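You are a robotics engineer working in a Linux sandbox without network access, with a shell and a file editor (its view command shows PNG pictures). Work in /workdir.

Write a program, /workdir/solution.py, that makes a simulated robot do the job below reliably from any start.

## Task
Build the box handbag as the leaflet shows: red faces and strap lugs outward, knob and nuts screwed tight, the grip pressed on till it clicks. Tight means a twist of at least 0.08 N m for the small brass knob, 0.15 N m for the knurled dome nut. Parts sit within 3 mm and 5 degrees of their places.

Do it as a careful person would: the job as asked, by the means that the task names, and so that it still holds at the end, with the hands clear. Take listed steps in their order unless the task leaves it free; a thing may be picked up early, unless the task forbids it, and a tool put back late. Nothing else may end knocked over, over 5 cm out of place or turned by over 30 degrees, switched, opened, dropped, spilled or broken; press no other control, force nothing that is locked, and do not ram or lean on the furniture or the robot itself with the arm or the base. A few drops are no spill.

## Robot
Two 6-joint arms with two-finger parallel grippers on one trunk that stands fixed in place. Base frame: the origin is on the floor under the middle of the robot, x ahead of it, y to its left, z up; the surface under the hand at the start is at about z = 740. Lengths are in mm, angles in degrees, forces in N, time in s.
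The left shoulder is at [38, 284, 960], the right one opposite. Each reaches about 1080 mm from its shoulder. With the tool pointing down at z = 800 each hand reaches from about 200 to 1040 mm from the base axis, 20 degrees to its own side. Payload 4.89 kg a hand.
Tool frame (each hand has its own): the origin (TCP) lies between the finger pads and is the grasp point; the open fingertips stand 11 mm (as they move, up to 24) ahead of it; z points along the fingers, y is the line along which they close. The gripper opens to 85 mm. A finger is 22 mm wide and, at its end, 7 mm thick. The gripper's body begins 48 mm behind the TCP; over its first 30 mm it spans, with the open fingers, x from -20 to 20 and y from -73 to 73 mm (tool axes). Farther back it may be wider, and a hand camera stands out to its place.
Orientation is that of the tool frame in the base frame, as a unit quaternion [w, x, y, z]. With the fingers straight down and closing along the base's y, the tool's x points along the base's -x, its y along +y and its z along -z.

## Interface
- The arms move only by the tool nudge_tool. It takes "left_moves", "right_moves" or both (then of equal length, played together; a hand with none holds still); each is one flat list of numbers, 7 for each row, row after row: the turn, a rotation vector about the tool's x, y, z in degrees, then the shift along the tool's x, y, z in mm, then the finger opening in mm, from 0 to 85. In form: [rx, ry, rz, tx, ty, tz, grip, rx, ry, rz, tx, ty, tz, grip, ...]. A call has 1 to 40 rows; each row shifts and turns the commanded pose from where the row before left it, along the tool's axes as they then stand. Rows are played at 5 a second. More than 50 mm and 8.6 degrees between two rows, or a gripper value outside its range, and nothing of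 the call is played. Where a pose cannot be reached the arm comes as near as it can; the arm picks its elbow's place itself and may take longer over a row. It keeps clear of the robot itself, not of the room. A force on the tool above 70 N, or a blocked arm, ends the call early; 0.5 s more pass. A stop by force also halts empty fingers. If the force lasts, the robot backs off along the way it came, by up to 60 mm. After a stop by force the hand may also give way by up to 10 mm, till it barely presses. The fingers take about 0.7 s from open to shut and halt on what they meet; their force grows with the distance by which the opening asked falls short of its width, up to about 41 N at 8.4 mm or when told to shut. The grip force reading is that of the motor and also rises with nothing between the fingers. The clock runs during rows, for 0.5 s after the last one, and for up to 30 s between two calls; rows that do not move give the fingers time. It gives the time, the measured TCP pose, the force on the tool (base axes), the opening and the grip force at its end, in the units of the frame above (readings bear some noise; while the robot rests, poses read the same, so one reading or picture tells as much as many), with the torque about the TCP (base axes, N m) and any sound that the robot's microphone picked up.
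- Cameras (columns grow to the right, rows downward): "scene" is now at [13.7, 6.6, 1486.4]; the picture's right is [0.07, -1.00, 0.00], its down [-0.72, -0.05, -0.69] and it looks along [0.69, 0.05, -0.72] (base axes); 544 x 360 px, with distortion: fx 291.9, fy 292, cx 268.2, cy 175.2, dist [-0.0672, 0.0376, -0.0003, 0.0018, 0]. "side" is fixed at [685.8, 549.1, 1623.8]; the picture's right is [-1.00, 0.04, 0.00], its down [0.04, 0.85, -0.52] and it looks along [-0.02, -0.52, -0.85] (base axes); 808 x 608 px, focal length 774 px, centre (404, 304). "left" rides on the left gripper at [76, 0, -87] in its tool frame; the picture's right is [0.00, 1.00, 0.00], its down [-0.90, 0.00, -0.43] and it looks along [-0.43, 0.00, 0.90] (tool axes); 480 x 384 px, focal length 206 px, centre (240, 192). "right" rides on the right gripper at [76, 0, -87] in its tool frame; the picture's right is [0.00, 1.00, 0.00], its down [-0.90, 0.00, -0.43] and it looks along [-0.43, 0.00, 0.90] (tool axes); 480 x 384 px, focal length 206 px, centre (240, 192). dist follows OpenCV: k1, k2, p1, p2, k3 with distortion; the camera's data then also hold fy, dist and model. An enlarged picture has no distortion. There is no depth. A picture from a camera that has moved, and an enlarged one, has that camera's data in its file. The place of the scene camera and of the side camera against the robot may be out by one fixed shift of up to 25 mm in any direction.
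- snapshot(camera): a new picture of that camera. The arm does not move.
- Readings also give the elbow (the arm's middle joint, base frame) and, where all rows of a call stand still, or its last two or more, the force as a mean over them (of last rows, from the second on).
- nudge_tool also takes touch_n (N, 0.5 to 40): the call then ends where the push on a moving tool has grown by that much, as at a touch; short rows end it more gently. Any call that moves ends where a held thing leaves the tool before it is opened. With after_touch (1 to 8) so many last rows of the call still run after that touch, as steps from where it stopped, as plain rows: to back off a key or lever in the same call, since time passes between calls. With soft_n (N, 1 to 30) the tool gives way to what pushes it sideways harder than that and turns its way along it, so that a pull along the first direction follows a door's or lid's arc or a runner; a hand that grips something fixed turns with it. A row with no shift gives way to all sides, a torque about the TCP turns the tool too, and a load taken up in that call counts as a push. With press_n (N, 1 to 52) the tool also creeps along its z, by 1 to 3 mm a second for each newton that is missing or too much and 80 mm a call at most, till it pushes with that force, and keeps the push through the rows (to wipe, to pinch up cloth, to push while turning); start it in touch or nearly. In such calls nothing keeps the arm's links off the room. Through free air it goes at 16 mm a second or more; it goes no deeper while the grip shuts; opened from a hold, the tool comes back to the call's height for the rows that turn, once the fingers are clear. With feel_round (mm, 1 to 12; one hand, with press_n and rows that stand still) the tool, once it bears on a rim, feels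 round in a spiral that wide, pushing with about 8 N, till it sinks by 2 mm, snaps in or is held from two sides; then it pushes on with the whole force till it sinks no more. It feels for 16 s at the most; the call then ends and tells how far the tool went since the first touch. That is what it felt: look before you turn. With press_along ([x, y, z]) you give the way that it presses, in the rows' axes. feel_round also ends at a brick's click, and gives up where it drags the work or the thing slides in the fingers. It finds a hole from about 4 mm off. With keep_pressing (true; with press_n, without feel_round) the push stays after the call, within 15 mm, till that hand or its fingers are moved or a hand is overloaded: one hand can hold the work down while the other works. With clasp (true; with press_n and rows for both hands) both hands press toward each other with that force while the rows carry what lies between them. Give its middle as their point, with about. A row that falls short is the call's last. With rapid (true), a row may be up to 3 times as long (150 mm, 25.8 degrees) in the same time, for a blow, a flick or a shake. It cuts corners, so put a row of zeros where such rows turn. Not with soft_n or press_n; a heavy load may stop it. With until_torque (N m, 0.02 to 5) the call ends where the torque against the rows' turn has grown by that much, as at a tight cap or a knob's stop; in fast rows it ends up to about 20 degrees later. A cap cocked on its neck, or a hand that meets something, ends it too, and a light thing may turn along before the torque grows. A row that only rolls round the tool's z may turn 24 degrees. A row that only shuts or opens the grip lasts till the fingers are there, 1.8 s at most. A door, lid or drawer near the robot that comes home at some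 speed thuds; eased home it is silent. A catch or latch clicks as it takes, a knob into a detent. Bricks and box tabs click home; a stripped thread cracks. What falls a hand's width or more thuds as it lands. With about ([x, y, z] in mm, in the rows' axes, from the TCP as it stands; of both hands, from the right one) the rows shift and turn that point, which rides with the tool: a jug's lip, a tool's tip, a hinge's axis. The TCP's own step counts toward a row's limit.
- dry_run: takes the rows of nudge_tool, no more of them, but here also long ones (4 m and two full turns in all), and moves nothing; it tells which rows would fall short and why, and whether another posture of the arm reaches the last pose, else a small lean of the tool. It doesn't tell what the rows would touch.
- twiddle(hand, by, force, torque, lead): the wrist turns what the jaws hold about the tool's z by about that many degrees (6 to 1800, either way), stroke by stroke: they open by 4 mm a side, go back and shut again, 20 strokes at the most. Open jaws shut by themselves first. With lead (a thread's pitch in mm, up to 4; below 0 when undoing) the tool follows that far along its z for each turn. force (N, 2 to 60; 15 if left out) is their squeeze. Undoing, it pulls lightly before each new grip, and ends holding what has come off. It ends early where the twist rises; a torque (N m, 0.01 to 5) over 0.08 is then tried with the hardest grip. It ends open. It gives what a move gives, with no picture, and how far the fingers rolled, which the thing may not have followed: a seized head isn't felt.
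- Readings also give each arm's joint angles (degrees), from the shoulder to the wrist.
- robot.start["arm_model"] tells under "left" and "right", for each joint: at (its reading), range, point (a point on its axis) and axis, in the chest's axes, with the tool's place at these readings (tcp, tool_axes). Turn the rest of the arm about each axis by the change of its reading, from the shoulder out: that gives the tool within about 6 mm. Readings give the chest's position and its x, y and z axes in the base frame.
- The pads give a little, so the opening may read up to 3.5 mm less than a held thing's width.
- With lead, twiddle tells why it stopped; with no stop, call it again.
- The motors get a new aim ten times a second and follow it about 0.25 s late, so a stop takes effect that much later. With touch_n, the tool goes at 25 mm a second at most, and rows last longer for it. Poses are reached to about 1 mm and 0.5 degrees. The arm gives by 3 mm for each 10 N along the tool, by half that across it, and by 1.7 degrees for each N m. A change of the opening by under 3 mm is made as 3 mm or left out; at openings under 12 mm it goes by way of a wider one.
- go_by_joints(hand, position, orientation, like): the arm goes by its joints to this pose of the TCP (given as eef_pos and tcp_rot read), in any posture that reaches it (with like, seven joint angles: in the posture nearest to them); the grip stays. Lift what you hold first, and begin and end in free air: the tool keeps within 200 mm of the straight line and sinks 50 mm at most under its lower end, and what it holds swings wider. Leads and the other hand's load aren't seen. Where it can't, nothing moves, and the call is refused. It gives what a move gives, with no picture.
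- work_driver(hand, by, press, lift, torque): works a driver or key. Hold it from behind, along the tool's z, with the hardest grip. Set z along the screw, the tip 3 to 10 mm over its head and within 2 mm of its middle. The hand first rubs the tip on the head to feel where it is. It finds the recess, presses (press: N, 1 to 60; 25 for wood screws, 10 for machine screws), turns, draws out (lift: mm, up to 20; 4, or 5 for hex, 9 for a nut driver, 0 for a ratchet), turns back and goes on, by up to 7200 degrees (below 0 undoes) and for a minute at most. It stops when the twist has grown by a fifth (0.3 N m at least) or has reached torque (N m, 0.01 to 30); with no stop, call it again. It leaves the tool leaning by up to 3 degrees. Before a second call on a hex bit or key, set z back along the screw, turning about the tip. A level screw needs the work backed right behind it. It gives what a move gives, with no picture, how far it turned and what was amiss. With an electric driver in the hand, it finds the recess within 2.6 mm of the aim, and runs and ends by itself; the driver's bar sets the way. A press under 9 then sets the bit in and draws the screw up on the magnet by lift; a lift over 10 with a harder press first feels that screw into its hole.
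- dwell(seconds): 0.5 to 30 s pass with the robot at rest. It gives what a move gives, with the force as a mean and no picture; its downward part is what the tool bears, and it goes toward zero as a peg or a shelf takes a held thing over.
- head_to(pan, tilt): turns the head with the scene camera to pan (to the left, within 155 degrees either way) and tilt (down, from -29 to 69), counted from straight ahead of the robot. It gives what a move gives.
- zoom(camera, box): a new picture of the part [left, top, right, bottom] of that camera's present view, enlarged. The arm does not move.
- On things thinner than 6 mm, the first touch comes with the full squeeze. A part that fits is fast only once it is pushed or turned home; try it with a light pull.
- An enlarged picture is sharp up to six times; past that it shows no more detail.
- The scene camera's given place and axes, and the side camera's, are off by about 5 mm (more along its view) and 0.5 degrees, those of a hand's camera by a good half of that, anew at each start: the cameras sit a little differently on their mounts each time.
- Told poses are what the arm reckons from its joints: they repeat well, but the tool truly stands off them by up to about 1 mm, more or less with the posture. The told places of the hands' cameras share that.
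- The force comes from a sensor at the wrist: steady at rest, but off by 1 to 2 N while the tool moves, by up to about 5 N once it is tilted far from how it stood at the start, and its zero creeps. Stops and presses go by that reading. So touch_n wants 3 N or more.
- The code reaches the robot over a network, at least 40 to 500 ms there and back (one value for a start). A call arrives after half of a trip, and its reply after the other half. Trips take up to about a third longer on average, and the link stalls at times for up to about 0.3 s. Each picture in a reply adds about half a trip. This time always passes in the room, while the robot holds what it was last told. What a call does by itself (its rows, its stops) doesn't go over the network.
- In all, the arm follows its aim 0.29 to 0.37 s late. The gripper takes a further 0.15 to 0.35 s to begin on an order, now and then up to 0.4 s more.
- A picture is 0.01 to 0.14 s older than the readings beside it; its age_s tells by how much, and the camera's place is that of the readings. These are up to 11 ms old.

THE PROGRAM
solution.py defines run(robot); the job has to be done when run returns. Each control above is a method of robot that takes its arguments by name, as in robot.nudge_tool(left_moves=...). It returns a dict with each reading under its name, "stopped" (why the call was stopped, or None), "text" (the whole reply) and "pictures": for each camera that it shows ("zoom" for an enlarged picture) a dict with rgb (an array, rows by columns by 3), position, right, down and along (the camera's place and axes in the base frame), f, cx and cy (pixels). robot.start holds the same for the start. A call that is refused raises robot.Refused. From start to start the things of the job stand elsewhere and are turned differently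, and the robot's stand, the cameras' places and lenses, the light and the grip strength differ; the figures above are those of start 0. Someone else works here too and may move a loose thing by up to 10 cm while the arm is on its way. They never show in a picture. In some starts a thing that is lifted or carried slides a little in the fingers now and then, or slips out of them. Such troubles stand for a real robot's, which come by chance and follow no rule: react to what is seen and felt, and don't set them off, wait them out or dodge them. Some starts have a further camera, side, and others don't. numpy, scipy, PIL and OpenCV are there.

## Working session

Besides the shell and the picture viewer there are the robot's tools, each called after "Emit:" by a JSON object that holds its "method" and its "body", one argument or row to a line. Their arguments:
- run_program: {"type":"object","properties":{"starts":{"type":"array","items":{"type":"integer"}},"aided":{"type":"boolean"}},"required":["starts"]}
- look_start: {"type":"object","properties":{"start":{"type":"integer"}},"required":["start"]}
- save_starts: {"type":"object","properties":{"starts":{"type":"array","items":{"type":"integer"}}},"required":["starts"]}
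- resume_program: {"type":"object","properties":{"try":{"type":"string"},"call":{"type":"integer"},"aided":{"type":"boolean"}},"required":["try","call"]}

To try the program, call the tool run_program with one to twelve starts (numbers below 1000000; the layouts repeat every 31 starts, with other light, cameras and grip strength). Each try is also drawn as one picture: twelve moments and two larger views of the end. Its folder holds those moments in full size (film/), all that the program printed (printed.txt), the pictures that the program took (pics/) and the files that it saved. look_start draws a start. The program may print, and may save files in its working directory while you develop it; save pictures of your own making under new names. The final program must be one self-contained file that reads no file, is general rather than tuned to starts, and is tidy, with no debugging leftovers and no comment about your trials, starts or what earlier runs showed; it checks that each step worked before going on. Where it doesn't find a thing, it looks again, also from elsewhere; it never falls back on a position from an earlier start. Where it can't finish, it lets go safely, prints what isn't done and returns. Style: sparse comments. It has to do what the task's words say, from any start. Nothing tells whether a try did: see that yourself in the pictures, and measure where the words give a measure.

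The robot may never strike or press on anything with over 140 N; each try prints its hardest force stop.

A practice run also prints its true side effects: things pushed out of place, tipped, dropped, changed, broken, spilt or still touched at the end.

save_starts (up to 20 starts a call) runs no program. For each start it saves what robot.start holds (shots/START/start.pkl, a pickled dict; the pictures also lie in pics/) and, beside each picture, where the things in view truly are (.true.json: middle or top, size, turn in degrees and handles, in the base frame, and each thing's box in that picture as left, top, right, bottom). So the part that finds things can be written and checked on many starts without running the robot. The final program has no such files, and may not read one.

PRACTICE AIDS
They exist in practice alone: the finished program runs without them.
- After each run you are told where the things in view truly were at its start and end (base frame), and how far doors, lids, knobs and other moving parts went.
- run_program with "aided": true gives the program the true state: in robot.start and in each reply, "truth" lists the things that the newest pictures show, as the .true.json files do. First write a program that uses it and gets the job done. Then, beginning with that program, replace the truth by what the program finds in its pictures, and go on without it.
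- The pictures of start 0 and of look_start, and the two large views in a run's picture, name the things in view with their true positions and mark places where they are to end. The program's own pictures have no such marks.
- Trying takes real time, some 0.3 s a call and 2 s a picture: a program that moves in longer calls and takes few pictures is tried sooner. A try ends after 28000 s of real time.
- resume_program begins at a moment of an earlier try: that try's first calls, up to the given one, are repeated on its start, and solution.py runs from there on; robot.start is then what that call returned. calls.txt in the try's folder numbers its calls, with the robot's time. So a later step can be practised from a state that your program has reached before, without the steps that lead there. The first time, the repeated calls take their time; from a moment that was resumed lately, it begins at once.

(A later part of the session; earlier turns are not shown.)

```bash
cd /workdir; cat dev/src/70_job.py | head -520
```

```text
# ---------------------------------------------------------------- the job

# Places (from the bag's middle, y toward the arm's side) and turns from which a hand looks over the table.
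STATIONS = [[(-130, 190, 300, 0), (-10, 280, 300, -75), (-100, 330, 300, 60)],
            [(70, 60, 290, 0), (-170, 40, 260, 150), (60, 330, 260, -30)],
            [(-30, 120, 280, -90), (-20, 380, 260, 120), (-150, 200, 240, -120)]]


def refit(trial, views, others, axes):
    return fit([trial], views, others, reaches=(2.5, 1.5, 0.8, 0.4, 0.3), spread=(3, 1, 3, 0.5, 5, 1), axes=axes)


def next_offset(misses):
    """The likeliest sideways offset of an opening, given the offsets at which it was missed and by how much at least."""
    grid = np.array(list(itertools.product(np.arange(-3, 3.1, 0.15), repeat=2)))
    chance = 1 / (1 + (grid ** 2).sum(axis=1) / 0.9 ** 2) ** 2
    for offset, window, trust in misses:
        chance *= 1 - trust * np.exp(-(np.linalg.norm(grid - offset, axis=1) / (1.15 * window)) ** 4)
    return grid[chance.argmax()]


class Job(Bench):
    def __init__(self, robot):
        super().__init__([Arm(robot, 'left'), Arm(robot, 'right')])
        self.robot, self.head = robot, Head(robot)

    # ------------------------------------------------------------ getting about

    def carry(self, arm, goal):
        arm.go(*route(arm, goal, self.things(arm.load) + self.other(arm).bulk()), step=25 if arm.load else 40)

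    def park(self, arm):
        goal = pointing((380, arm.side * 410, 1100))
        if gap(arm.pose, goal)[0] > 20:
            self.carry(arm, goal)

    def park_both(self):
        for arm in self.arms:
            self.park(arm)

    def travel(self, arm, goal):
        self.park(self.other(arm))
        self.carry(arm, goal)

    # ------------------------------------------------------------ looking

    def find_bag(self):
        """Finds the board and the bag's base on it, and learns how the cameras sit on their mounts."""
        for turn in (None, (0, 48), (25, 48), (-25, 48)):
            self.park_both()
            if turn:
                self.head.turn(*turn)
            view = self.head.zoom([0, 0, *self.head.lens['size']], self.bulk())
            if not (guesses := find_board(view)):
                continue
            self.set_board(guesses[0])
            views = [view for arm in self.arms for view in self.overview(arm)]
            options = dict(search=40, reaches=(10, 6, 4, 3), spread=(30, 30, 0, 0, 0, 3))
            boards = [Body('board', pose) for pose in guesses]
            agree = [fit([board], views, **options) for board in boards]
            if max(agree) > 0.3:
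                self.set_board(boards[np.argmax(agree)].pose)
                self.set_board(rigid(sum(self.calibrate(arm, views) for arm in self.arms[::-1]) / 2))
                self.park_both()
                self.calibrate_head()
                return views
        raise Trouble('the board with the base was not found')

    def calibrate(self, arm, views):
        """Looks at a rod from many sides, to learn how the hand's camera sits on its mount and where the bag stands."""
        views, rod = [v for v in views if v.camera == arm.name], apply(self.base.pose, (arm.side * ROD_X, 0, 0))
        for yaw, lean in ((-90, (0, 0, 0)), (0, (0, -25, 0)), (0, (0, 12, 0)), (60, (25 * arm.side, 0, 0)),
                          (90, (0, 0, 0)), (150, (0, 0, 0))):
            pose = pointing(rod + 60 * Z, arm.side * yaw, lean) @ frame((-35, 0, -135))
            if room(arm, pose, 85, self.things()) > 12:
                self.travel(arm, pose)
                views += [arm.look(rod + box((-40, 40), (-40, 40), (0, ROD_TOP)), 5),
                          arm.look(apply(self.base.pose, box((-130, 130), (-60, 60), (0,))), 5)]
        marks = [Body(kind, self.base.pose) for kind in ('board', 'base', 'tips')]
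        options = dict(spread=(20, 20, 0, 0, 0, 3), cameras={arm.name: (4, 4, 4, 0.4, 0.4, 0.4)})
        fit(marks[:2], views, search=12, reaches=(2.5, 1.5, 1), **options)
        marks[2].pose = marks[0].pose
        fit(marks, views, search=3, reaches=(1, 0.6, 0.4, 0.3), pads=True, **options)
        arm.fix = views[0].fix
        return marks[0].pose

    def calibrate_head(self):
        views = [self.head.look(apply(self.base.pose, box(xs, (-120, 210), (0, ROD_TOP))), 5, self.bulk())
                 for xs in ((-380, -100), (-140, 140), (100, 380))]
        marks = [Body(kind, self.base.pose) for kind in ('board', 'base', 'tips')]
        options = dict(spread=(0,) * 6, cameras={'scene': (15, 15, 15, 0.5, 0.5, 0.5)})
        fit(marks[:2], views, search=30, reaches=(8, 5, 3, 2, 1.2), **options)
        fit(marks, views, reaches=(2, 1.2, 0.7, 0.5), **options)
        self.head.fix = views[0].fix

    def bulk(self):
        return [body for arm in self.arms for body in arm.bulk()]

    def overview(self, arm, stations=STATIONS[0]):
        """Pictures of the arm's side of the table."""
        views = []
        for x, y, z, yaw in stations:
            pose = pointing(self.base.pose[:3, 3] + (x, arm.side * y, z), arm.side * yaw)
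            if room(arm, pose, 85, self.things()) > 12:
                arm.asked = 85.0
                self.travel(arm, pose)
                views += arm.sweep()
        return views

    def head_views(self):
        """Pictures of the table from the head."""
        self.park_both()
        return [self.head.look(apply(self.base.pose, box((x, x + 330), (y, y + 240), (0, 60))), 10, self.bulk())
                for x in (-495, -165, 165) for y in (-230, 10)]

    def from_afar(self, points, margin, marks):
        """A picture from the head, with its camera's place trimmed to the marks in it."""
        view = self.head.look(points, margin, self.bulk())
        fit([b.at(b.pose) for b in marks], [view], self.loose, search=3, reaches=(1.5, 1, 0.6), spread=(0,) * 6,
            cameras={'scene': (2, 2, 0, 0, 0, 0)})
        return view

    def survey(self, views=()):
        """Checks where the loose parts lie and looks for the missing ones, from more sides as long as some are."""
        views, self.loose = list(views), [part for part in self.loose if not part.lost]
        for k, stations in enumerate(STATIONS):
            if k or not views:
                views += [view for arm in self.arms for view in self.overview(arm, stations)]
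            if not k:
                views += self.head_views()
            finder = Finder(views, [b for b in (self.table, self.board, self.leaflet, *self.bag) if b])
            if not self.leaflet:
                self.leaflet = finder.leaflet(self.board.pose)
                finder.add(self.leaflet)
            self.take_stock(finder)
            if not self.missing():
                break
        for part in self.loose:
            part.pose = squared(part)

    def take_stock(self, finder):
        seen = [part.at(part.pose) for part in self.loose]
        scores = [finder.judge(part, [b for b in self.loose if b is not old]) for part, old in zip(seen, self.loose)]
        self.loose = [part if score > FOUND else old for part, old, score in zip(seen, self.loose, scores)
                      if score > FOUND or finder.hidden(old)]
        for part in self.loose:
            finder.add(part)
        if panels := [kind for kind in self.missing() if kind in PANELS]:
            for part in finder.racked(panels, self.board.pose):
                self.loose.append(part)
                finder.add(part)
        seat, failed = next(seat for seat in self.seats if not seat.body), []
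        while kinds := [kind for kind in self.missing() if failed.count(kind) < 2]:
            alike = {kind for group in (PANELS, SCREWED) if kinds[0] in group for kind in group if kind in kinds[1:]}
            hints = [raised(self.place_of(seat), h) for h in np.linspace(0, seat.entry, 4) if seat.kind == kinds[0]]
            if part := finder.find([kinds[0], *alike - {kinds[0]}], hints):
                self.loose.append(part)
                finder.add(part)
            else:
                failed.append(kinds[0])

    def inspect(self, arm, part, tool, opening):
        """Measures a part from two places, the last of them right behind the tool pose; True unless it lay otherwise."""
        views, arm.asked = [], float(opening)
        aside = [tool @ frame((x, y, -110)) for x, y in ((-80, 50), (-80, -50), (0, 80), (0, -80), (-80, 0))]
        aside = [T for T in aside if room(arm, T, opening, self.things()) > 12][:1]
        for pose in aside + [backed(tool, 65)]:
            self.travel(arm, pose)
            views.append(arm.look(part.corners, 12))
        if part.kind in PANELS:
            views.append(self.from_afar(part.corners, 40, [self.board]))
        options = look_alikes(part, [part.kind])[:1 if part.kind in PANELS + ('top',) else None]
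        scores = [settle(option, views, self.things(part), 8) + 0.08 * (option is options[0]) for option in options]
        if max(scores) < 0.58:
            part.lost = True
            raise Trouble(f'the {part.kind} is not where it was')
        before, part.pose = part.at(part.pose), squared(options[np.argmax(scores)])
        return np.linalg.norm(part.middle - before.middle) < 8 and gap(part.pose, before.pose)[1] < 10

    def measure_hold(self, arm, afar=None):
        """Measures how the load sits in the fingers; with a view from afar, also whether it has slid."""
        part = arm.load
        close = arm.look(np.vstack([part.corners, part.corners - 8 * Z]), 5)
        part.pose = arm.pose @ arm.hold
        sideways = (1, 0, 0.5 * (part.kind in ('end', 'rim')), 0, 1 * (part.kind not in ROUND))
        options = dict(others=self.bag, reaches=(1.5, 1, 0.6, 0.4, 0.3), axes=arm.pose)
        if afar:
            agree = fit([part], [close, afar], spread=(2, *sideways), **options)
            unslid = part.at(part.pose)
            for slide, pitch in itertools.product((0, 3, 6, 9, 13), (0, -4, 4, -9, 9)) if part.shape.radius > 25 else ():
                trial = part.at(raised(arm.pose @ frame(turn=(0, pitch, 0)) @ arm.hold, -slide))
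                score = refit(trial, [close, afar], self.bag, arm.pose)
                if score > agree + 0.04 and (unslid.corners - trial.corners)[:, 2].max() > 3:
                    agree, part.pose = score, trial.pose
        agree = fit([part], [close], spread=(0 if afar else 2, *sideways), **options)
        arm.hold = inv(arm.pose) @ part.pose
        return agree

    # ------------------------------------------------------------ taking and putting down

    def close_on(self, arm, part, grasp):
        tool, opening = part.pose @ grasp.approach, arm.asked
        arm.go(backed(tool, 30))
        arrived = arm.move(tool, step=5, touch_n=5) or gap(arm.pose, tool)[0] < 3
        if arrived:
            arm.fingers(grasp.width - 10)
        if not arrived or abs(arm.opening - grasp.width + 0.7) > 2.5:
            arm.fingers(opening)
            arm.go(backed(arm.pose, 50), step=15)
            raise Trouble(f'the fingers missed the {part.kind}')
        arm.load, arm.grasp, hold = part, grasp, inv(arm.pose) @ part.pose
        hold = frame((0, -apply(inv(arm.pose), tool[:3, 3])[1], 0)) @ hold
        arm.hold = tipped(hold, hold[:3, :3] @ grasp.pose[:3, 1], Y, (0, 0, fingertip(grasp.width) - 5))

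    def take(self, arm, part, grasp, opening, lift=30):
        self.failed.append((arm, part.pose @ grasp.approach))
        if not self.inspect(arm, part, part.pose @ grasp.approach, opening):
            raise Rethink
        self.close_on(arm, part, grasp)
        self.failed.pop()
        self.measure_hold(arm)
        arm.go(raised(arm.pose, lift), step=12)

    def let_go(self, arm, gap=8):
        arm.load = None
        arm.fingers(arm.grasp.width + gap)

    def put_down(self, arm, pose):
        part, tool = arm.load, pose @ inv(arm.hold)
        self.carry(arm, raised(tool, 35))
        arm.move(raised(tool, -3), step=2.5, rest=0, touch_n=4)
        arm.move(raised(arm.pose, 0.6))
        self.let_go(arm, 9)
        part.pose = pose
        arm.go(backed(arm.pose, 60), step=15)

    def push(self, arm, tool, shift):
        arm.asked = 0.0
        self.travel(arm, backed(tool, 65))
        arm.go(backed(tool, 30))
        if arm.move(tool, step=5, touch_n=5):
            arm.move(frame(shift) @ tool, step=4, touch_n=8)
        arm.go(backed(arm.pose, 65), step=15)

    def hand_over(self, giver, grasp, pose):
        taker, part = self.other(giver), giver.load
        self.carry(giver, pose @ inv(giver.hold))
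        taker.asked = min(grasp.width + 16, 85.0)
        self.carry(taker, backed(part.pose @ grasp.pose, 65))
        views = [arm.look(part.corners, 12) for arm in self.arms]
        for view in views:
            view.hands = [arm.hand() for arm in self.arms]
        fit([part], views, search=6)
        self.close_on(taker, part, grasp)
        self.let_go(giver, 12)
        giver.go(backed(giver.pose, 60), step=15)
        self.park(giver)
        self.measure_hold(taker)

    # ------------------------------------------------------------ setting in

    def place_of(self, seat):
        """Where a part has to go, as the parts that guide it now stand."""
        guides = [s for s in self.seats if s.kind == seat.guide]
        places = [s.body.pose @ inv(s.pose) @ seat.pose for s in guides] or [self.base.pose @ seat.pose]
        if len(places) == 1:
            return places[0]
        ends = [apply(s.body.pose @ inv(s.pose), (s.pose[0, 3] * 80 / ROD_X, *seat.pose[1:3, 3])) for s in guides]
        along = ends[0] - ends[1]
        return frame(np.mean(ends, axis=0), (0, 0, np.degrees(np.arctan2(along[1], along[0])))) @ frame(turn=turn_of(seat.pose))

    def sight(self, arm, seat):
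        """By how much the bag appears shifted to this arm, in its present posture."""
        pose, eye, length = self.place_of(seat), (arm.pose @ arm.mount)[:3, 3], arm.load.shape.size[0]
        reach = 0 if length < 60 else ROD_X if seat.guide == 'tips' else length / 2
        spot = min(apply(pose, [(x, 0, seat.entry) for x in (-reach, reach)]), key=lambda p: np.linalg.norm(p - eye))
        view = arm.look(spot + box((-15, 15), (-15, 15), (-25, 0)), 12)
        view.hands.append(arm.load)
        guides = [b for b in self.bag if b.kind == seat.guide] or [Body('tips', self.base.pose), self.base]
        seen = [b.at(b.pose) for b in guides]
        fit(seen, [view], [b for b in self.bag if b not in guides], search=3, reaches=(1.2, 0.7, 0.4, 0.3), spread=(2, 2, 0, 0, 0, 0))
        return seen[0].pose @ inv(guides[0].pose)

    def aim_at(self, arm, seat):
        """Brings the load beside its seat and looks at both; returns where the seat appears to this arm."""
        part = arm.load
        aside = (-45, 0, 0) if part.shape.size[0] < 60 and seat.kind != 'grip' else (0, 45, 0)
        over = raised(self.place_of(seat), seat.entry + 22) @ inv(arm.hold)
        self.carry(arm, next((T for T in (over @ frame(aside), over @ frame((0, -45, 0)))
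                              if room(arm, T, arm.opening, self.things(part), load=[part.at(T @ arm.hold)]) > 11), over))
        shift = self.sight(arm, seat)
        marks = [b.at(shift @ b.pose) for b in [Body('tips', self.base.pose), *self.bag]]
        self.measure_hold(arm, self.from_afar(np.vstack([part.corners, self.base.corners]), 10, marks))
        return shift @ self.place_of(seat)

    def lower(self, arm, pose, seat):
        """Lowers the load toward a pose till something bears it; returns how high it then stands over that pose.

        A panel goes into its slots one corner first. Long parts are lowered more gently, as they turn in the fingers."""
        tool = pose @ inv(arm.hold)
        step, force = (1.1, 3.5) if arm.load.shape.size[0] > 100 else (1.8, 6)
        if seat.kind in PANELS and arm.pose[2, 3] - tool[2, 3] > seat.entry:
            tilted = [raised(pose, seat.entry + h) @ frame((82 + x, 0, 0), (0, pitch, 0)) @ frame((-82, 0, 0)) @ inv(arm.hold)
                      for x, h, pitch in ((-1.4, 3, 3), (-1.4, -4.5, 3), (0.8, -4.5, 3), (0.8, -5, 0))]
            arm.move(tilted[0], step=5)
            if not arm.move(*tilted[1:], step=step, turn=0.4, rest=0, touch_n=force):
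                return seat.entry
        gentle = seat.entry - 15 * (seat.kind not in PANELS)
        for floor, step, force in ((seat.entry + 3, 5, 6), (gentle, step, force), (6, 5, 7), (-3, 2, 6)):
            goal = raised(tool, max(floor, -3))
            if goal[2, 3] < arm.pose[2, 3] - 1 and not arm.move(goal, step=step, rest=0, touch_n=force):
                break
        return arm.pose[2, 3] - tool[2, 3]

    def set_in(self, arm, seat):
        """Lowers the load into its seat, lifting it and trying a little aside where it catches."""
        home = {'end': 3.5, 'top': 3.4, 'knob': 5.6, 'nut': 7.6, 'grip': 99}.get(seat.kind, 7)
        misses = []
        for _ in range(4):
            pose, offset = self.aim_at(arm, seat), next_offset(misses)
            arm.go(frame((*offset, seat.entry + 14)) @ pose @ inv(arm.hold), step=15)
            for _ in range(3 if seat.kind in PANELS else 8):
                left = self.lower(arm, frame((*offset, 0)) @ pose, seat)
                sunk = self.twist(arm, -56, 3) if seat.kind in SCREWED else 0
                if left - sunk < home or sunk > 0.4 and left < seat.entry + 1.5:
                    return
                at_entry = left > seat.entry - 4
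                misses.append((offset if seat.kind in PANELS else (arm.load.pose - pose)[:2, 3], 1.3 if at_entry else 0.5, 0.93))
                offset = next_offset(misses)
                arm.move(raised(arm.pose, 5 if at_entry else 2), frame((*offset, left + 4)) @ pose @ inv(arm.hold), step=3)
            arm.go(raised(arm.pose, seat.entry + 12 - left), step=8)
            misses = [(offset, window, 0.6) for offset, window, _ in misses]
        raise Trouble(f'the {seat.kind} did not go in')

    def twist(self, arm, turn, force):
        """Turns the load about its own axis while pressing it down; returns how far it sank."""
        axis, start = frame(arm.hold[:3, 3]), arm.pose[2, 3]
        arm.play([axis @ frame(turn=(0, 0, 8 * np.sign(turn))) @ inv(axis)] * (abs(turn) // 8), press_n=force)
        return start - arm.pose[2, 3]

    def screw(self, arm, seat):
        """Starts the load on its thread, then turns it till the twist says twice that it is tight.

        A nut is turned in short strokes, which keep the knuckles off the handle."""
        torque, pitch, stroke = (0.12, 0.8, 360) if seat.kind == 'knob' else (0.22, 1.0, 110)
        arm.load, width, stops = None, arm.grasp.width, 0
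        self.twist(arm, 112, 4)
        upright = self.place_of(seat) @ arm.grasp.pose
        upright[:3, 3] = (*(arm.pose @ arm.hold)[:2, 3], self.place_of(seat)[2, 3] + 3.5 + fingertip(width))
        self.let_go(arm)
        for _ in range(4400 // stroke):
            arm.roll_to(upright @ frame(turn=(0, 0, -55)))
            arm.read(self.robot.twiddle(hand=arm.name, by=stroke, force=15, torque=torque, lead=pitch))
            arm.aim, stops = arm.pose, (stops + 1) * ('torque asked' in arm.said)
            if stops == 2 or 'on nothing' in arm.said or arm.opening < width - 2:
                break
        seat.fast = stops == 2
        arm.roll_to(upright)

    def snap(self, arm, seat):
        """Presses the load on, ever harder, till it clicks; with the fingertips from above if the pads slide on it."""
        def press(forces):
            start = arm.pose[2, 3]
            for force in forces:
                if not seat.fast and start - arm.pose[2, 3] < 6:
                    arm.play([np.eye(4)] * 6, press_n=force)
                    seat.fast = 'snap' in arm.said or 'click' in arm.said

        arm.load = None
        press((15, 21, 26, 31, 36))
        if not seat.fast:
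            self.let_go(arm)
            arm.go(raised(arm.pose, 35), step=10)
            arm.fingers(0)
            arm.move(raised(arm.pose, -30), step=2, rest=0, touch_n=5)
            press((25, 35, 45, 52))
            arm.go(raised(arm.pose, 10), step=5)

    def fasten(self, arm, seat):
        """Screws or presses the load home if it needs that, lets it go and checks it."""
        part = arm.load
        try:
            if seat.kind in SCREWED:
                self.screw(arm, seat)
            elif seat.kind == 'grip':
                self.snap(arm, seat)
        finally:
            self.let_go(arm)
        part.pose = self.place_of(seat)
        arm.go(raised(arm.pose, 60), step=15)
        self.verify(arm, seat, part)

    def mount(self, arm, seat, pose):
        seat.pose = pose
        self.set_in(arm, seat)
        self.fasten(arm, seat)

    def verify(self, arm, seat, part):
        """Looks whether a part sits, and where the bag now stands: the base has play in its jig, each part on its rods."""
        top = max(body.corners[:, 2].max() for body in self.bag + [part])
        centre = self.base.pose[:3, 3] * (1, 1, 0) + (0, 0, top + 60)
        poses = [pointing(centre, yaw) @ frame((x, 0, 0)) for x in (-40, 0, 30) for yaw in (0, 180)]
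        self.travel(arm, next((T for T in poses if room(arm, T, arm.opening, self.things()) > 12), arm.pose))
        views = [arm.look(apply(self.base.pose, box((x - 30, x + 30), (-30, 30), (80, ROD_TOP))), 5) for x in (-ROD_X, ROD_X)]
        views.append(arm.look(part.corners, 8))
        for guides in ([self.base, Body('tips', self.base.pose)], self.bag):
            marks, others = [b.at(b.pose) for b in guides], [b for b in self.bag if b not in guides] + [part]
            if fit(marks, views, others, search=3, reaches=(1.2, 0.7, 0.4, 0.3), spread=(2, 2, 0, 0, 0, 1)) > 0.55:
                motion = marks[0].pose @ inv(self.base.pose)
                for body in self.bag + [part]:
                    body.pose = rigid(motion @ body.pose)
                break
        afar = self.from_afar(np.vstack([part.corners, self.base.corners]), 10, self.bag)
        if not self.seated(seat, part, views + [afar]):
            raise Trouble(f'the {part.kind} does not sit in its place')
        for body in [part] + [s.body for s in self.seats if s.kind == 'end' and s.body and not self.seats[5].body]:
            fit([body], views, self.things(), reaches=(1.2, 0.7, 0.4, 0.3), spread=(1, 1, 0, 0, 0, 2))
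        for lug in [s for s in self.seats if s.kind == 'lug' and s.body and abs(self.swing(s, views)[0]) > 2.2]:
            self.straighten(lug)

    def swing(self, seat, views):
        """By how much a lug has swung round on its rod, and by how much the rod appears shifted."""
        place = self.place_of(seat)
        trials = [seat.body.at(place @ frame(turn=(0, 0, yaw))) for yaw in (0, -10, 10, -22, 22, -36, 36)]
        scores = [fit([b], views, self.things(seat.body), reaches=(2.5, 1.5, 0.8, 0.5, 0.3), spread=(0.5, 0.5, 0, 0, 2, 8), axes=b.pose)
                  - 0.05 * (b is not trials[0]) for b in trials]
        pose = trials[np.argmax(scores)].pose
        return turn_of(inv(place) @ pose)[2], np.clip(pose[:3, 3] - place[:3, 3], -1.5, 1.5)

    def straighten(self, seat):
        """Turns a lug back into line by pinching its outer end."""
        tool = self.place_of(seat) @ Grasp(-Y, 22, np.array((24, 0, 2)), -Z, 5, 0).pose
        arm = max(self.arms, key=lambda arm: (reaches(arm, tool, self.things()), arm.side * seat.pose[0, 3]))
        for _ in range(4):
            arm.asked = 56.0
            self.travel(arm, backed(tool, 65))
            turn, shift = self.swing(seat, [arm.look(seat.body.corners, 12)])
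            if abs(turn) < 1.8:
                return
            arm.go(backed(frame(shift) @ tool, 40))
            if arm.move(frame(shift) @ tool, step=5, touch_n=5):
                arm.fingers(12)
                arm.fingers(34)
            arm.go(backed(arm.pose, 65), step=15)
        raise Trouble('a lug stands askew')

    def seated(self, seat, part, views):
        """Counts a part as built in if the views show it in its seat."""
        trials = [part.at(raised(self.place_of(seat), h)) for h in (0, 4, 8)]
        scores = [fit([b], views, self.things(part), reaches=(2, 1.2, 0.7, 0.5), spread=(2, 2, 2, 2, 2, 2)) for b in trials]
        if max(scores) > 0.4 and self.sits(trials[np.argmax(scores + np.array([0.08, 0, 0]))], seat, 2.8, 6) and seat.fast:
            self.count_in(part, seat)
        return bool(seat.body)

    def sits(self, part, seat, height, turn):
        """Whether a part stands over its seat, no higher and no more turned than that."""
        offset = inv(self.place_of(seat) @ inv(seat.pose)) @ part.pose
        middle = apply(offset, part.shape.middle) - apply(seat.pose, part.shape.middle)
        turned = angle(offset[:3, 2], Z) if part.kind in ROUND else min(gap(offset, pose)[1] for pose in seat.poses)
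        return np.hypot(*middle[:2]) < 3.5 and -3 < middle[2] < height and turned < turn + 7 * (part.kind == 'lug')

    def count_in(self, part, seat):
        self.loose.remove(part)
        seat.body, part.pose = part, self.place_of(seat)

    # ------------------------------------------------------------ what to do next

    def onward(self, arm, grasp, part, seat):
        """The step that sets a held part in, or puts it down ready for that."""
        if (pose := self.seat_for(arm, grasp, part, seat)) is not None:
            return partial(self.mount, arm, seat, pose)
        if grasp.toward[2] < -0.7 and part.kind not in PANELS:
            pose = self.place_for(arm, grasp, part, Z, lambda: self.way_in(part, seat, self.things(part)))
            return None if pose is None else partial(self.put_down, arm, pose)
        return None

    def passes(self, arm, grasp, part, seat):
        """Steps by which the other arm takes a held part over and goes on with it."""
        holding = [gripper(backed(grasp.pose, d), min(grasp.width + 12, 85)) for d in (0, 40)]
        choice = [g for g in grasps_of(part.kind) if (g.upright or g.toward[2] < -0.7 and part.kind not in PANELS)
                  and 60 < angle(g.toward, grasp.toward) < 136]
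        for taken in sorted(choice, key=lambda g: g.cost + 10 * (not g.upright) + abs(angle(g.toward, grasp.toward) - 90) / 10):
            if (clearance([gripper(backed(taken.pose, d), min(taken.width + 16, 85)) for d in (0, 40)], holding) > 9
                    and (pose := self.meeting(arm, grasp, taken, part)) is not None
                    and (step := self.onward(self.other(arm), taken, part, seat))):
                return [partial(self.hand_over, arm, taken, pose), step]
        return None

    def plan(self, part, seat, things, detours=2):
        """Steps that bring a part into its seat, or at least nearer to lying ready for that."""
        def ways(wanted, count):
            for arm, grasp, opening in itertools.islice(self.takes(part, wanted, things), count):
                yield arm, grasp, partial(self.take, arm, part, grasp, opening)

        if way := self.way_in(part, seat, things):
            arm, grasp, opening, pose = way
            return [partial(self.take, arm, part, grasp, opening), partial(self.mount, arm, seat, pose)]
        for arm, grasp, take in ways(lambda g: g.toward[2] < -0.7 and part.kind not in PANELS, 40):
            if step := self.onward(arm, grasp, part, seat):
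                return [take, step]
        for arm, grasp, take in ways(lambda g: part.shape.radius > 70, 16):
            if steps := self.passes(arm, grasp, part, seat):
                return [take, *steps]
        for depth, wanted in itertools.product(range(detours), (lambda g: abs(g.toward[2]) < 0.72, lambda g: g.toward[2] > 0.72)):
            for arm, grasp, take in ways(wanted, 2 * detours):
                ahead = partial(self.plan, part, seat, self.things(part), depth)
                if (pose := self.place_for(arm, grasp, part, grasp.upside(part.kind), ahead, 3 - depth)) is not None:
                    return [take, partial(self.put_down, arm, pose)]
        return None

    def clear_way(self, part, seat):
        """Steps that move a neighbour aside which keeps the hands from a part."""
        near = [b for b in self.loose if b is not part and b.kind not in PANELS and clearance([part], [b], 90) < 90]
        for body in sorted(near, key=lambda b: clearance([part], [b], 90)):
            if self.plan(part, seat, self.things(part, body)) and not self.burdens(body):
                for arm, grasp, opening in itertools.islice(self.takes(body, None, self.things(body)), 20):
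                    if (pose := self.place_for(arm, grasp, body, grasp.upside(body.kind))) is not None:
                        return [partial(self.take, arm, body, grasp, opening), partial(self.put_down, arm, pose)]
```

```bash
cd /workdir; sed -n 520,610p dev/src/70_job.py; cat dev/src/60_planning.py
```

```text
                        return [partial(self.take, arm, body, grasp, opening), partial(self.put_down, arm, pose)]
        return None

    def rescue(self, part):
        """Steps that bring a part out into the open by whatever grasp there is, or else by pushing."""
        sides = (resting_side(part.kind, part.pose[2, :3]), part.pose[2, :3])
        for arm, grasp, opening in itertools.islice(self.takes(part, None, self.things(part), odd_grasps(part.kind)), 30):
            for up in (sides[0], grasp.upside(part.kind), sides[1]):
                if (pose := self.place_for(arm, grasp, part, up)) is not None:
                    return [partial(self.take, arm, part, grasp, opening), partial(self.put_down, arm, pose)]
        return next(([partial(self.push, *way), self.survey] for way in self.pushes(part)), None)

    def burdens(self, part):
        """Loose parts that lie on this one."""
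        lifted = [part.at(raised(part.pose, h)) for h in (5, 10, 20)]
        return [b for b in self.loose if b is not part and clearance(lifted, [b]) < min(-1.5, clearance([part], [b]) - 0.5)]

    def refasten(self, part, seat):
        """Steps for a part that has caught on its seat: lifting it would lift the bag."""
        seat.pose = min(seat.poses, key=lambda pose: gap(self.base.pose @ pose, part.pose)[1])
        for arm, grasp, opening in self.takes(part, lambda g: g.upright and abs(g.pose[1, 1]) > 0.99, self.things(part)):
            if abs(arm.solve(part.pose @ grasp.pose)[5]) < 110:
                back = [partial(self.twist, arm, -56, 3)] * (seat.kind in SCREWED)
                return [partial(self.take, arm, part, grasp, opening, 0), *back, partial(self.fasten, arm, seat)]
        return None

    def advance(self, seat):
        """Does the next thing toward filling a seat."""
        parts = sorted((p for p in self.loose if p.kind == seat.kind), key=lambda p: gap(p.pose, self.place_of(seat))[0])
        if not parts:
            raise Trouble(f'the {seat.kind} was not found')
        if seat.fast and self.sits(parts[0], seat, 2, 5):
            return self.count_in(parts[0], seat)
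        plans = itertools.chain((self.plan(p, seat, self.things(p)) for p in parts if not self.burdens(p)),
                                (self.clear_way(p, seat) for p in parts),
                                (self.rescue(b) for p in parts for b in [*self.burdens(p), p]))
        if seat.kind in FASTENED and self.sits(parts[0], seat, seat.entry + 2, 20):
            plans = [self.refasten(parts[0], seat)]
        steps = next(filter(None, plans), None)
        if not steps:
            raise Trouble(f'found no way to take the {seat.kind}')
        for step in steps:
            step()

    def free_hands(self):
        """Puts down what the hands hold."""
        for arm in filter(lambda arm: arm.load, self.arms):
            part = arm.load
            pose = self.place_for(arm, arm.grasp, part, arm.grasp.upside(part.kind))
            try:
                if pose is not None:
                    self.put_down(arm, pose)
            except Trouble as trouble:
                print(trouble)
            if arm.load:
                arm.move(raised(arm.pose, TABLE_Z - part.corners[:, 2].min()), step=4, touch_n=5)
                self.let_go(arm)
                arm.move(backed(arm.pose, 60), step=15)

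    def build(self):
        self.survey(self.find_bag())
        for seat in self.seats:
            lost = False
            for _ in range(14):
                try:
                    if lost:
                        self.free_hands()
                        self.survey()
                    lost = False
                    if not seat.body:
                        self.advance(seat)
                except Rethink:
                    pass
                except (Trouble, self.robot.Refused) as trouble:
                    print(trouble)
                    lost = True
                if seat.body:
                    break
            else:
                raise Trouble(f'gave up on the {seat.kind}')


def run(robot):
    job = Job(robot)
    for task in (job.build, job.free_hands, job.park_both):
        try:
            task()
        except (Trouble, robot.Refused) as trouble:
            print(trouble)
    undone = [seat.kind for seat in job.seats if not seat.body]
    print('Not done: ' + ', '.join(undone) if undone else 'The handbag is built.')


# ---------------------------------------------------------------- planning

def spots(xs, y, z):
    return [(x, y, z) for x in xs]


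def all_round(width, *heights):
    return [(frame(turn=(0, 0, a))[:3, 0], width, [(0, 0, z) for z in heights], (3.5, -1)) for a in range(0, 180, 15)]


def panel_pinches(height, z, depth):
    return [(Y, 4, spots((0, 20, -20), 0, z), (depth,)), (Z, height, spots((40, -40, 60, -60, 15, -15), 0, height / 2), (0.8,))]


# Where the fingers can close on a part: along which line, its width there, spots for the pads (best first),
# and how far the fingertips may reach past such a spot.
PINCHES = {
    'end': [(X, 20, [(0, 0, 66), (0, 10, 66), (0, -10, 66), (0, 0, 16)], (10, 4)),
            (Y, 58, [(0, 0, 66), (0, 0, 41), (0, 0, 16)], (7, 1))],
    'divider': panel_pinches(68, 56, 10),
    'badge': panel_pinches(76, 70, 7),
    'pocket': panel_pinches(76, 70, 7),
    'rim': [(Y, 58, spots((0, 20, -20, 45, -45, 70, -70), 0, 4), (6, 2.5, -1)),
            (Z, 8, spots((40, -40), 22, 4) + spots((40, -40), -22, 4), (6,))],
    'top': [(Y, 46, spots((0, 20, -20, 45, -45), 0, 8), (5, 1.5, -1)), (Z, 11, spots((40, -40), 0, 5.5), (0,))],
    'lug': [(Y, 22, spots((3, 12), 0, 2), (3.5, 0.8, -2)), (X, 38.7, [(10.65, 0, 2)], (3.5, 0.8, -2))],
    'handle': [(Y, 7.8, spots((0, 12, -12, 22, -22), 0, 56.3), (12,)), (Z, 7.8, spots((22, -22), 0, 56.3), (6, 2.7))],
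    'grip': [(Y, 18, spots((0, 12, -12), 0, 8), (6, 0)), (X, 56, [(0, 0, 8)], (6, 0, -2))],
    'collar': all_round(17.5, 5.1, 2.5),
    'knob': all_round(17.6, 6, 3.5),
    'nut': all_round(20.6, 5.5, 3),
}


class Grasp:
    """A tool pose in a part's frame. An upright one comes straight from the part's top, near its middle."""

    def __init__(self, closing, width, spot, toward, depth, cost):
        self.width, self.cost, self.toward = width, cost, toward
        self.upright = toward[2] < -0.999 and abs(spot[0]) <= 20
        self.pose = self.approach = np.eye(4)
        self.pose[:3] = np.array([np.cross(closing, toward), closing, toward, spot + (depth - fingertip(width)) * toward]).T

    def askew(self, turn):
        """The same grasp with the hand coming turned; the part falls in line as the fingers shut."""
        other, pads = copy.copy(self), frame((0, 0, fingertip(self.width) - 5))
        other.approach = self.pose @ pads @ frame(turn=turn) @ inv(pads)
        other.upright, other.cost = False, self.cost + np.linalg.norm(turn) / 2
        return other

    def fits(self, shape, opening):
        """Whether the hand gets round the part, and then the pads meet it and the rest does not."""
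        hands = (gripper(self.pose, max(self.width - 4, 0)), gripper(self.pose, self.width + 4), gripper(self.approach, opening))
        shut, ajar, coming = [clearance([hand], [Body('', np.eye(4), shape)]) for hand in hands]
        return shut < -1.2 and ajar > 0 and coming > 1.5 * (self.approach is not self.pose)

    def lowest(self, pose):
        """Height of the lowest corner of the fingertips, with the hand at a pose."""
        half = self.width / 2
        return apply(pose, box((-11, 11), (-half - 7.5, half + 7.5), (fingertip(self.width),)))[:, 2].min()

    def upside(self, kind):
        """The side that comes to lie upward when the part is put down with the hand as upright as can be."""
        return resting_side(kind, -self.toward * (1, 1, 1.01 if self.toward[2] < 0 else 0.99))


def resting_side(kind, up):
    """The nearest to a direction in a part that can point upward with the part at rest."""
    axis = np.abs(up).argmax()
    return unit(up * (1, 1, 0)) if kind in ROUND and abs(up[2]) < np.hypot(*up[:2]) else np.eye(3)[axis] * np.sign(up[axis])


@lru_cache(None)
def grasps_of(kind):
    found = []
    for k, (closing, width, places, depths) in enumerate(PINCHES[kind]):
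        first = Y if abs(closing[2]) > 0.5 else Z
        for turn in range(0, 360, 15):
            toward = frame(turn=closing * turn)[:3, :3] @ first
            found += [Grasp(sign * closing, width, np.array(spot), toward, depth, 2 * i + 3 * j + 6 * k * (kind not in ROUND))
                      for i, spot in enumerate(places) for j, depth in enumerate(depths) for sign in (1, -1)]
    return found


def odd_grasps(kind, count=6000):
    """Random grasps for a part that lies awkwardly: the usual ones and any between opposite faces, taken askew."""
    shape, random = shape_of(kind), np.random.default_rng()
    apart = shape.face[:, None] - shape.face
    width = (apart * shape.normal[:, None]).sum(axis=2)
    opposite = (shape.normal @ shape.normal.T < -0.98) & (width > 3) & (width < 77) & ((apart ** 2).sum(axis=2) < width ** 2 + 9)
    found = list(random.choice(grasps_of(kind), count))
    for i, j in random.choice(np.argwhere(opposite), count):
        spot, toward = (shape.face[i] + shape.face[j]) / 2, unit(np.cross(shape.normal[i], random.normal(size=3)))
        depth, lever = random.uniform(2.5, 9), np.linalg.norm(spot - shape.middle)
        found.append(Grasp(shape.normal[i], width[i, j], spot, toward, depth, 9 - depth + lever / 6))
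    return [grasp.askew(random.uniform(-1, 1, 3) * (24, 7, 12) * random.random() ** 0.5) for grasp in found]


def backed(pose, distance):
    return pose @ frame((0, 0, -distance))


def room(arm, pose, opening, obstacles, seed=None, load=()):
    """How much room the arm and its load have at a pose; far below zero where it cannot get there."""
    joints = arm.solve(pose, seed)
    if joints is None:
        return -99.0
    least = clearance([gripper(pose, opening), *load], obstacles)
    links = arm.links(joints)
    return min([least] + [body.distance(links, 100) - 54 for body in obstacles])


def finger_room(pose, width, obstacles):
    """Room for the fingers to come round something and shut, and the opening that gives it."""
    ground = [b for b in obstacles if b.kind in ('table', 'board')]
    others = [b for b in obstacles if b not in ground]
    best, shut = (-99.0, width), min(5 * clearance([gripper(pose, width)], ground), clearance([gripper(pose, width)], others))
    for opening in np.minimum(width + np.array((16, 9, 6)), 85) if shut > 1 else ():
        least = min(shut, 5 * clearance([gripper(pose, opening)], ground),
                    clearance([gripper(backed(pose, d), opening) for d in (0, 25, 60)], others))
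        if least > best[0] + 1:
            best = least, opening
        if least > 4.5:
            break
    return best


def reaches(arm, tool, obstacles):
    """Whether the arm gets to a tool pose, and back and up from it, with its links clear."""
    postures = (arm.solve(pose) for pose in (tool, backed(tool, 65), raised(tool, 40)))
    return all(j is not None and all(b.distance(arm.links(j), 100) > 60 for b in obstacles) for j in postures)


def route(arm, goal, obstacles):
    """Waypoints to a goal, raised as little as gives room all the way."""
    opening, heights = max(arm.opening, arm.asked), (40, 80, 130, 190, 260)

    def room_at(T):
        return room(arm, T, opening, obstacles, arm.joints, [arm.load.at(T @ arm.hold)] if arm.load else [])

    def free(a, b, need):
        return all(room_at(T) > need for T in arm.between(a, b, 25, 15))

    def lifts(T):
        need, found = min(room_at(T) - 1, 10), []
        for foot in [T] + [backed(T, d) for d in (40, 80) if T[2, 2] > -0.98 and free(T, backed(T, d), need)]:
            chain = [T, foot] if foot is not T else [T]
            found.append(chain)
            for height in heights:
                if not free(chain[-1], raised(foot, height), need):
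                    break
                chain = chain + [raised(foot, height)]
                found.append(chain[:2 if foot is not T else 1] + chain[-1:])
        return [chain for chain in found if room_at(chain[-1]) > 10]

    if free(arm.pose, goal, 10):
        return [goal]
    pairs = sorted(itertools.product(lifts(arm.pose), lifts(goal)), key=lambda p: p[0][-1][2, 3] + p[1][-1][2, 3])
    for inward in (0, 120):
        for out, back in pairs:
            between = arm.between(out[-1], back[-1], 25, 15)
            way = [out[-1]] + [frame((-inward, 0, 0)) @ between[len(between) // 2]] * bool(inward) + [back[-1]]
            if all(free(a, b, 10) for a, b in zip(way, way[1:])):
                return out[1:-1] + way + back[-2::-1]
    raise Trouble(f'no free way for the {arm.name} hand')


class Seat:
    """A part's place in the bag's frame.

    `entry` is the height over it at which the part may first touch; `guide` is the kind of part that it fits to."""

    def __init__(self, kind, at, yaw, entry, guide='tips'):
        self.kind, self.entry, self.guide = kind, entry, guide
        turns = range(0, 360, 15) if kind in ROUND else (0, 180) if kind in REVERSIBLE else (0,)
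        self.poses = [frame(at, (0, 0, yaw + turn)) for turn in turns]
        self.pose, self.body, self.fast = self.poses[0], None, kind not in FASTENED


def leaflet_steps():
    def pair(kind, z):
        return [Seat(kind, (ROD_X, 0, z), 0, ROD_TOP - z), Seat(kind, (-ROD_X, 0, z), 180, ROD_TOP - z)]

    return [*pair('end', 16), Seat('divider', (0, 0, 21), 0, 77, 'end'),
            Seat('badge', (0, 21, 21), 0, 77, 'end'), Seat('pocket', (0, -21, 21), 180, 77, 'end'),
            Seat('rim', (0, 0, 98), 0, ROD_TOP - 98), Seat('top', (0, 0, 101), 0, 5, 'rim'),
            Seat('knob', (0, 0, 112), 0, 7, 'top'), *pair('lug', 106), *pair('collar', 110),
            Seat('handle', (0, 0, 120), 0, ROD_TOP - 120), *pair('nut', 124), Seat('grip', (0, 0, 169), 0, 11, 'handle')]


class Bench:
    """What stands where, and what the arms can do among it."""

    def __init__(self, arms):
        self.arms, self.seats, self.loose = arms, leaflet_steps(), []
        self.walls = self.table = self.board = self.base = self.leaflet = None
        self.failed = []

    def set_board(self, pose):
        self.walls, self.table, self.board, self.base = [Body(kind, pose) for kind in ('walls', 'table', 'board', 'base')]

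    @property
    def bag(self):
        return [self.base] + [seat.body for seat in self.seats if seat.body]

    def things(self, *but):
        return [b for b in [self.walls, self.table, self.board, self.leaflet, *self.bag, *self.loose] if b and b not in but]

    def missing(self):
        """The kinds of the parts whose places are not known, the largest first."""
        kinds = [seat.kind for seat in self.seats if not seat.body]
        for part in self.loose:
            kinds.remove(part.kind)
        return sorted(kinds, key=lambda kind: -shape_of(kind).radius)

    def other(self, arm):
        return self.arms[arm is self.arms[0]]

    def takes(self, part, wanted, things, grasps=None):
        """Ways (arm, grasp, opening) to take a part by a wanted grasp: the best first, the tight ones last."""
        ways, tight = [], []
        for grasp in filter(wanted, grasps or grasps_of(part.kind)):
            tool = part.pose @ grasp.approach
            if tool[2, 2] < (-0.5 if grasps else -0.64) and grasp.lowest(tool) > TABLE_Z + 0.9:
                ways.append((grasp.cost + angle(tool[:3, 2], -Z) / 10 + 20 * abs(tool[2, 1]), grasp, tool))
        for _, grasp, tool in sorted(ways, key=lambda way: way[0]):
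            space, opening = finger_room(tool, grasp.width, things)
            if space > 1 and grasp.fits(part.shape, opening):
                for arm in sorted(self.arms, key=lambda arm: -arm.side * part.middle[1]):
                    failures = sum(by is arm and np.less(gap(T, tool), (25, 20)).all() for by, T in self.failed)
                    if failures < 2 and reaches(arm, tool, things):
                        if space > 4.5:
                            yield arm, grasp, opening
                        else:
                            tight.append((-space, arm, grasp, opening))
        yield from (way[1:] for way in sorted(tight, key=lambda way: round(way[0])))

    def seat_for(self, arm, grasp, part, seat):
        """The way round in which the arm can best bring a part to its seat by this grasp, if it can."""
        best, bag = (np.inf, None), self.bag
        around = self.things(part, *bag)
        for pose in seat.poses if grasp.upright else ():
            tool = self.base.pose @ pose @ grasp.pose
            across = np.degrees(np.arctan2(*(pose @ grasp.pose)[:2, 1])) % 180
            if seat.kind == 'nut' and min(across, 180 - across) > 1:
                continue
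            joints = [arm.solve(T) for T in (tool, raised(tool, seat.entry + 25))]
            if any(j is None for j in joints) or abs(joints[0][5]) >= best[0] or seat.kind in SCREWED and abs(joints[0][5]) > 110:
                continue
            if (clearance([gripper(tool, grasp.width + 6)], bag) > 0.5
                    and min(room(arm, raised(tool, h), grasp.width + 8, around) for h in (0, 40)) > 5):
                best = abs(joints[0][5]), pose
        return best[1]

    def free_places(self, part, up, arm):
        """Poses on the board or beside it, with that side of the part up and room round it; the handiest first."""
        if part.kind in PANELS and up[2] > 0.5:
            places = [self.board.pose @ frame((RACK_X, y, 0), (0, 0, yaw)) for y in RACK_YS for yaw in (0, 180)]
            yield from (T for T in places if clearance([part.at(T)], [b for b in self.loose if b is not part]) > 12)
            return
        lying = tipped(np.eye(4), up, Z, (0, 0, 0)) @ frame(-part.shape.middle)
        lying = raised(lying, -apply(lying, part.shape.corners)[:, 2].min())
        around = [Body('fittings', self.board.pose), self.leaflet] + [b for b in self.loose if b is not part]
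        grid = [self.board.pose @ frame((x, y, -BOARD_THICKNESS * (abs(x) > 380)))
                for x in range(-510, 511, 30) for y in range(-80, 171, 30)]
        grid.sort(key=lambda T: np.linalg.norm(T[:3, 3] - part.middle) + 0.5 * abs(T[1, 3] - 100 * arm.side) + 2 * max(T[0, 3], 650))
        for margin, place in itertools.product((29, 12), grid):
            for yaw in range(0, 360, 45):
                body = part.at(place @ frame(turn=(0, 0, yaw)) @ lying)
                x, y, z = apply(inv(self.board.pose), body.corners).T
                level = (np.abs(x) < 360 if z.min() > -1 else np.abs(x) > 400).all() and (np.abs(y - 45) < 140).all()
                if level and clearance([body], around) > margin and clearance([body], self.bag, 80) > 45 + margin:
                    yield body.pose

    def place_for(self, arm, grasp, part, up, good=lambda: True, tries=12):
        """Where the arm can put the part down with that side up, and `good` holds once it lies there."""
        things, origin = self.things(part), part.pose
        for pose in itertools.islice(self.free_places(part, up, arm), 240):
            drop = max(0, part.at(pose).corners[:, 2].min() + 1.3 - grasp.lowest(pose @ grasp.pose))
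            if drop > (12 if grasp.approach is not grasp.pose else 8 if part.kind in ROUND else 4.5) or not tries:
                break
            tool = raised(pose, drop) @ grasp.pose
            if finger_room(tool, grasp.width, things)[0] > 4.5 and reaches(arm, tool, things):
                part.pose, tries = pose, tries - 1
                fine, part.pose = good(), origin
                if fine:
                    return pose
        return None

    def way_in(self, part, seat, things):
        """A way (arm, grasp, opening, seat pose) to take a part and set it straight in."""
        for arm, grasp, opening in itertools.islice(self.takes(part, lambda grasp: grasp.upright, things), 40):
            if (pose := self.seat_for(arm, grasp, part, seat)) is not None:
                return arm, grasp, opening, pose
        return None

    def pushes(self, part):
        """Ways (arm, tool pose, shift) to push a part with the shut fingers to where it can be taken."""
        things, random = self.things(part), np.random.default_rng()
        points, normals = apply(part.pose, part.shape.face), part.shape.normal @ part.pose[:3, :3].T
        least = min(clearance([part], things), 0) - 1.5
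        for length, heading in itertools.product((45, 90, 135), random.permutation(24) * 15):
            ahead = frame(turn=(0, 0, heading))[:3, :3] @ self.board.pose[:3, 0]
            moved = [part.at(frame(d * ahead) @ part.pose) for d in range(15, length + 1, 15)]
            rear = points[normals @ ahead < -0.5]
            if len(rear) and clearance(moved, things) > least and moved[-1].middle[0] < 850 and any(self.takes(moved[-1], None, things)):
                for point, lean in zip(random.choice(rear, 150), np.linspace(0, 40, 150)):
                    tool = pointing(point - 18 * ahead - 3 * Z, random.uniform(0, 360), (*random.uniform(-lean, lean, 2), 0))
                    tool = backed(tool, fingertip(0))
                    if (clearance([gripper(backed(tool, d), 0) for d in (0, 25, 60)], things + [part]) > 1.5
                            and clearance([gripper(frame(d * ahead) @ tool, 0) for d in range(0, length + 11, 15)], things) > 1.5):
                        yield from ((arm, tool, (length + 10) * ahead) for arm in self.arms
                                    if all(reaches(arm, frame(d * ahead) @ tool, things) for d in (0, length + 10)))

    def meeting(self, giver, given, taken, part):
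        """A pose of the part in the air at which the other arm can take it over."""
        taker, things = self.other(giver), self.things(part)
        down, across = unit(given.toward + taken.toward), unit(given.toward - taken.toward)
        turn = np.eye(4)
        turn[:3, :3] = np.array([-Z, -giver.side * Y, np.cross(Z, giver.side * Y)]).T @ [down, across, np.cross(down, across)]
        for z, yaw in itertools.product((130, 210), (0, 25, -25, 50, -50)):
            at = apply(self.board.pose, (0, 130, z))
            pose = frame(at, (0, 0, yaw)) @ turn @ frame(-part.shape.middle)
            first, second = pose @ given.pose, pose @ taken.pose
            if min(room(giver, T, 85, things, load=[part.at(pose)]) for T in (first, backed(first, 60))) > 15:
                links = [Body('link', frame(point)) for point in giver.links(giver.solve(first))]
                if min(room(taker, T, taken.width + 16, things + links) for T in (second, backed(second, 65))) > 15:
                    return pose
        return None
```

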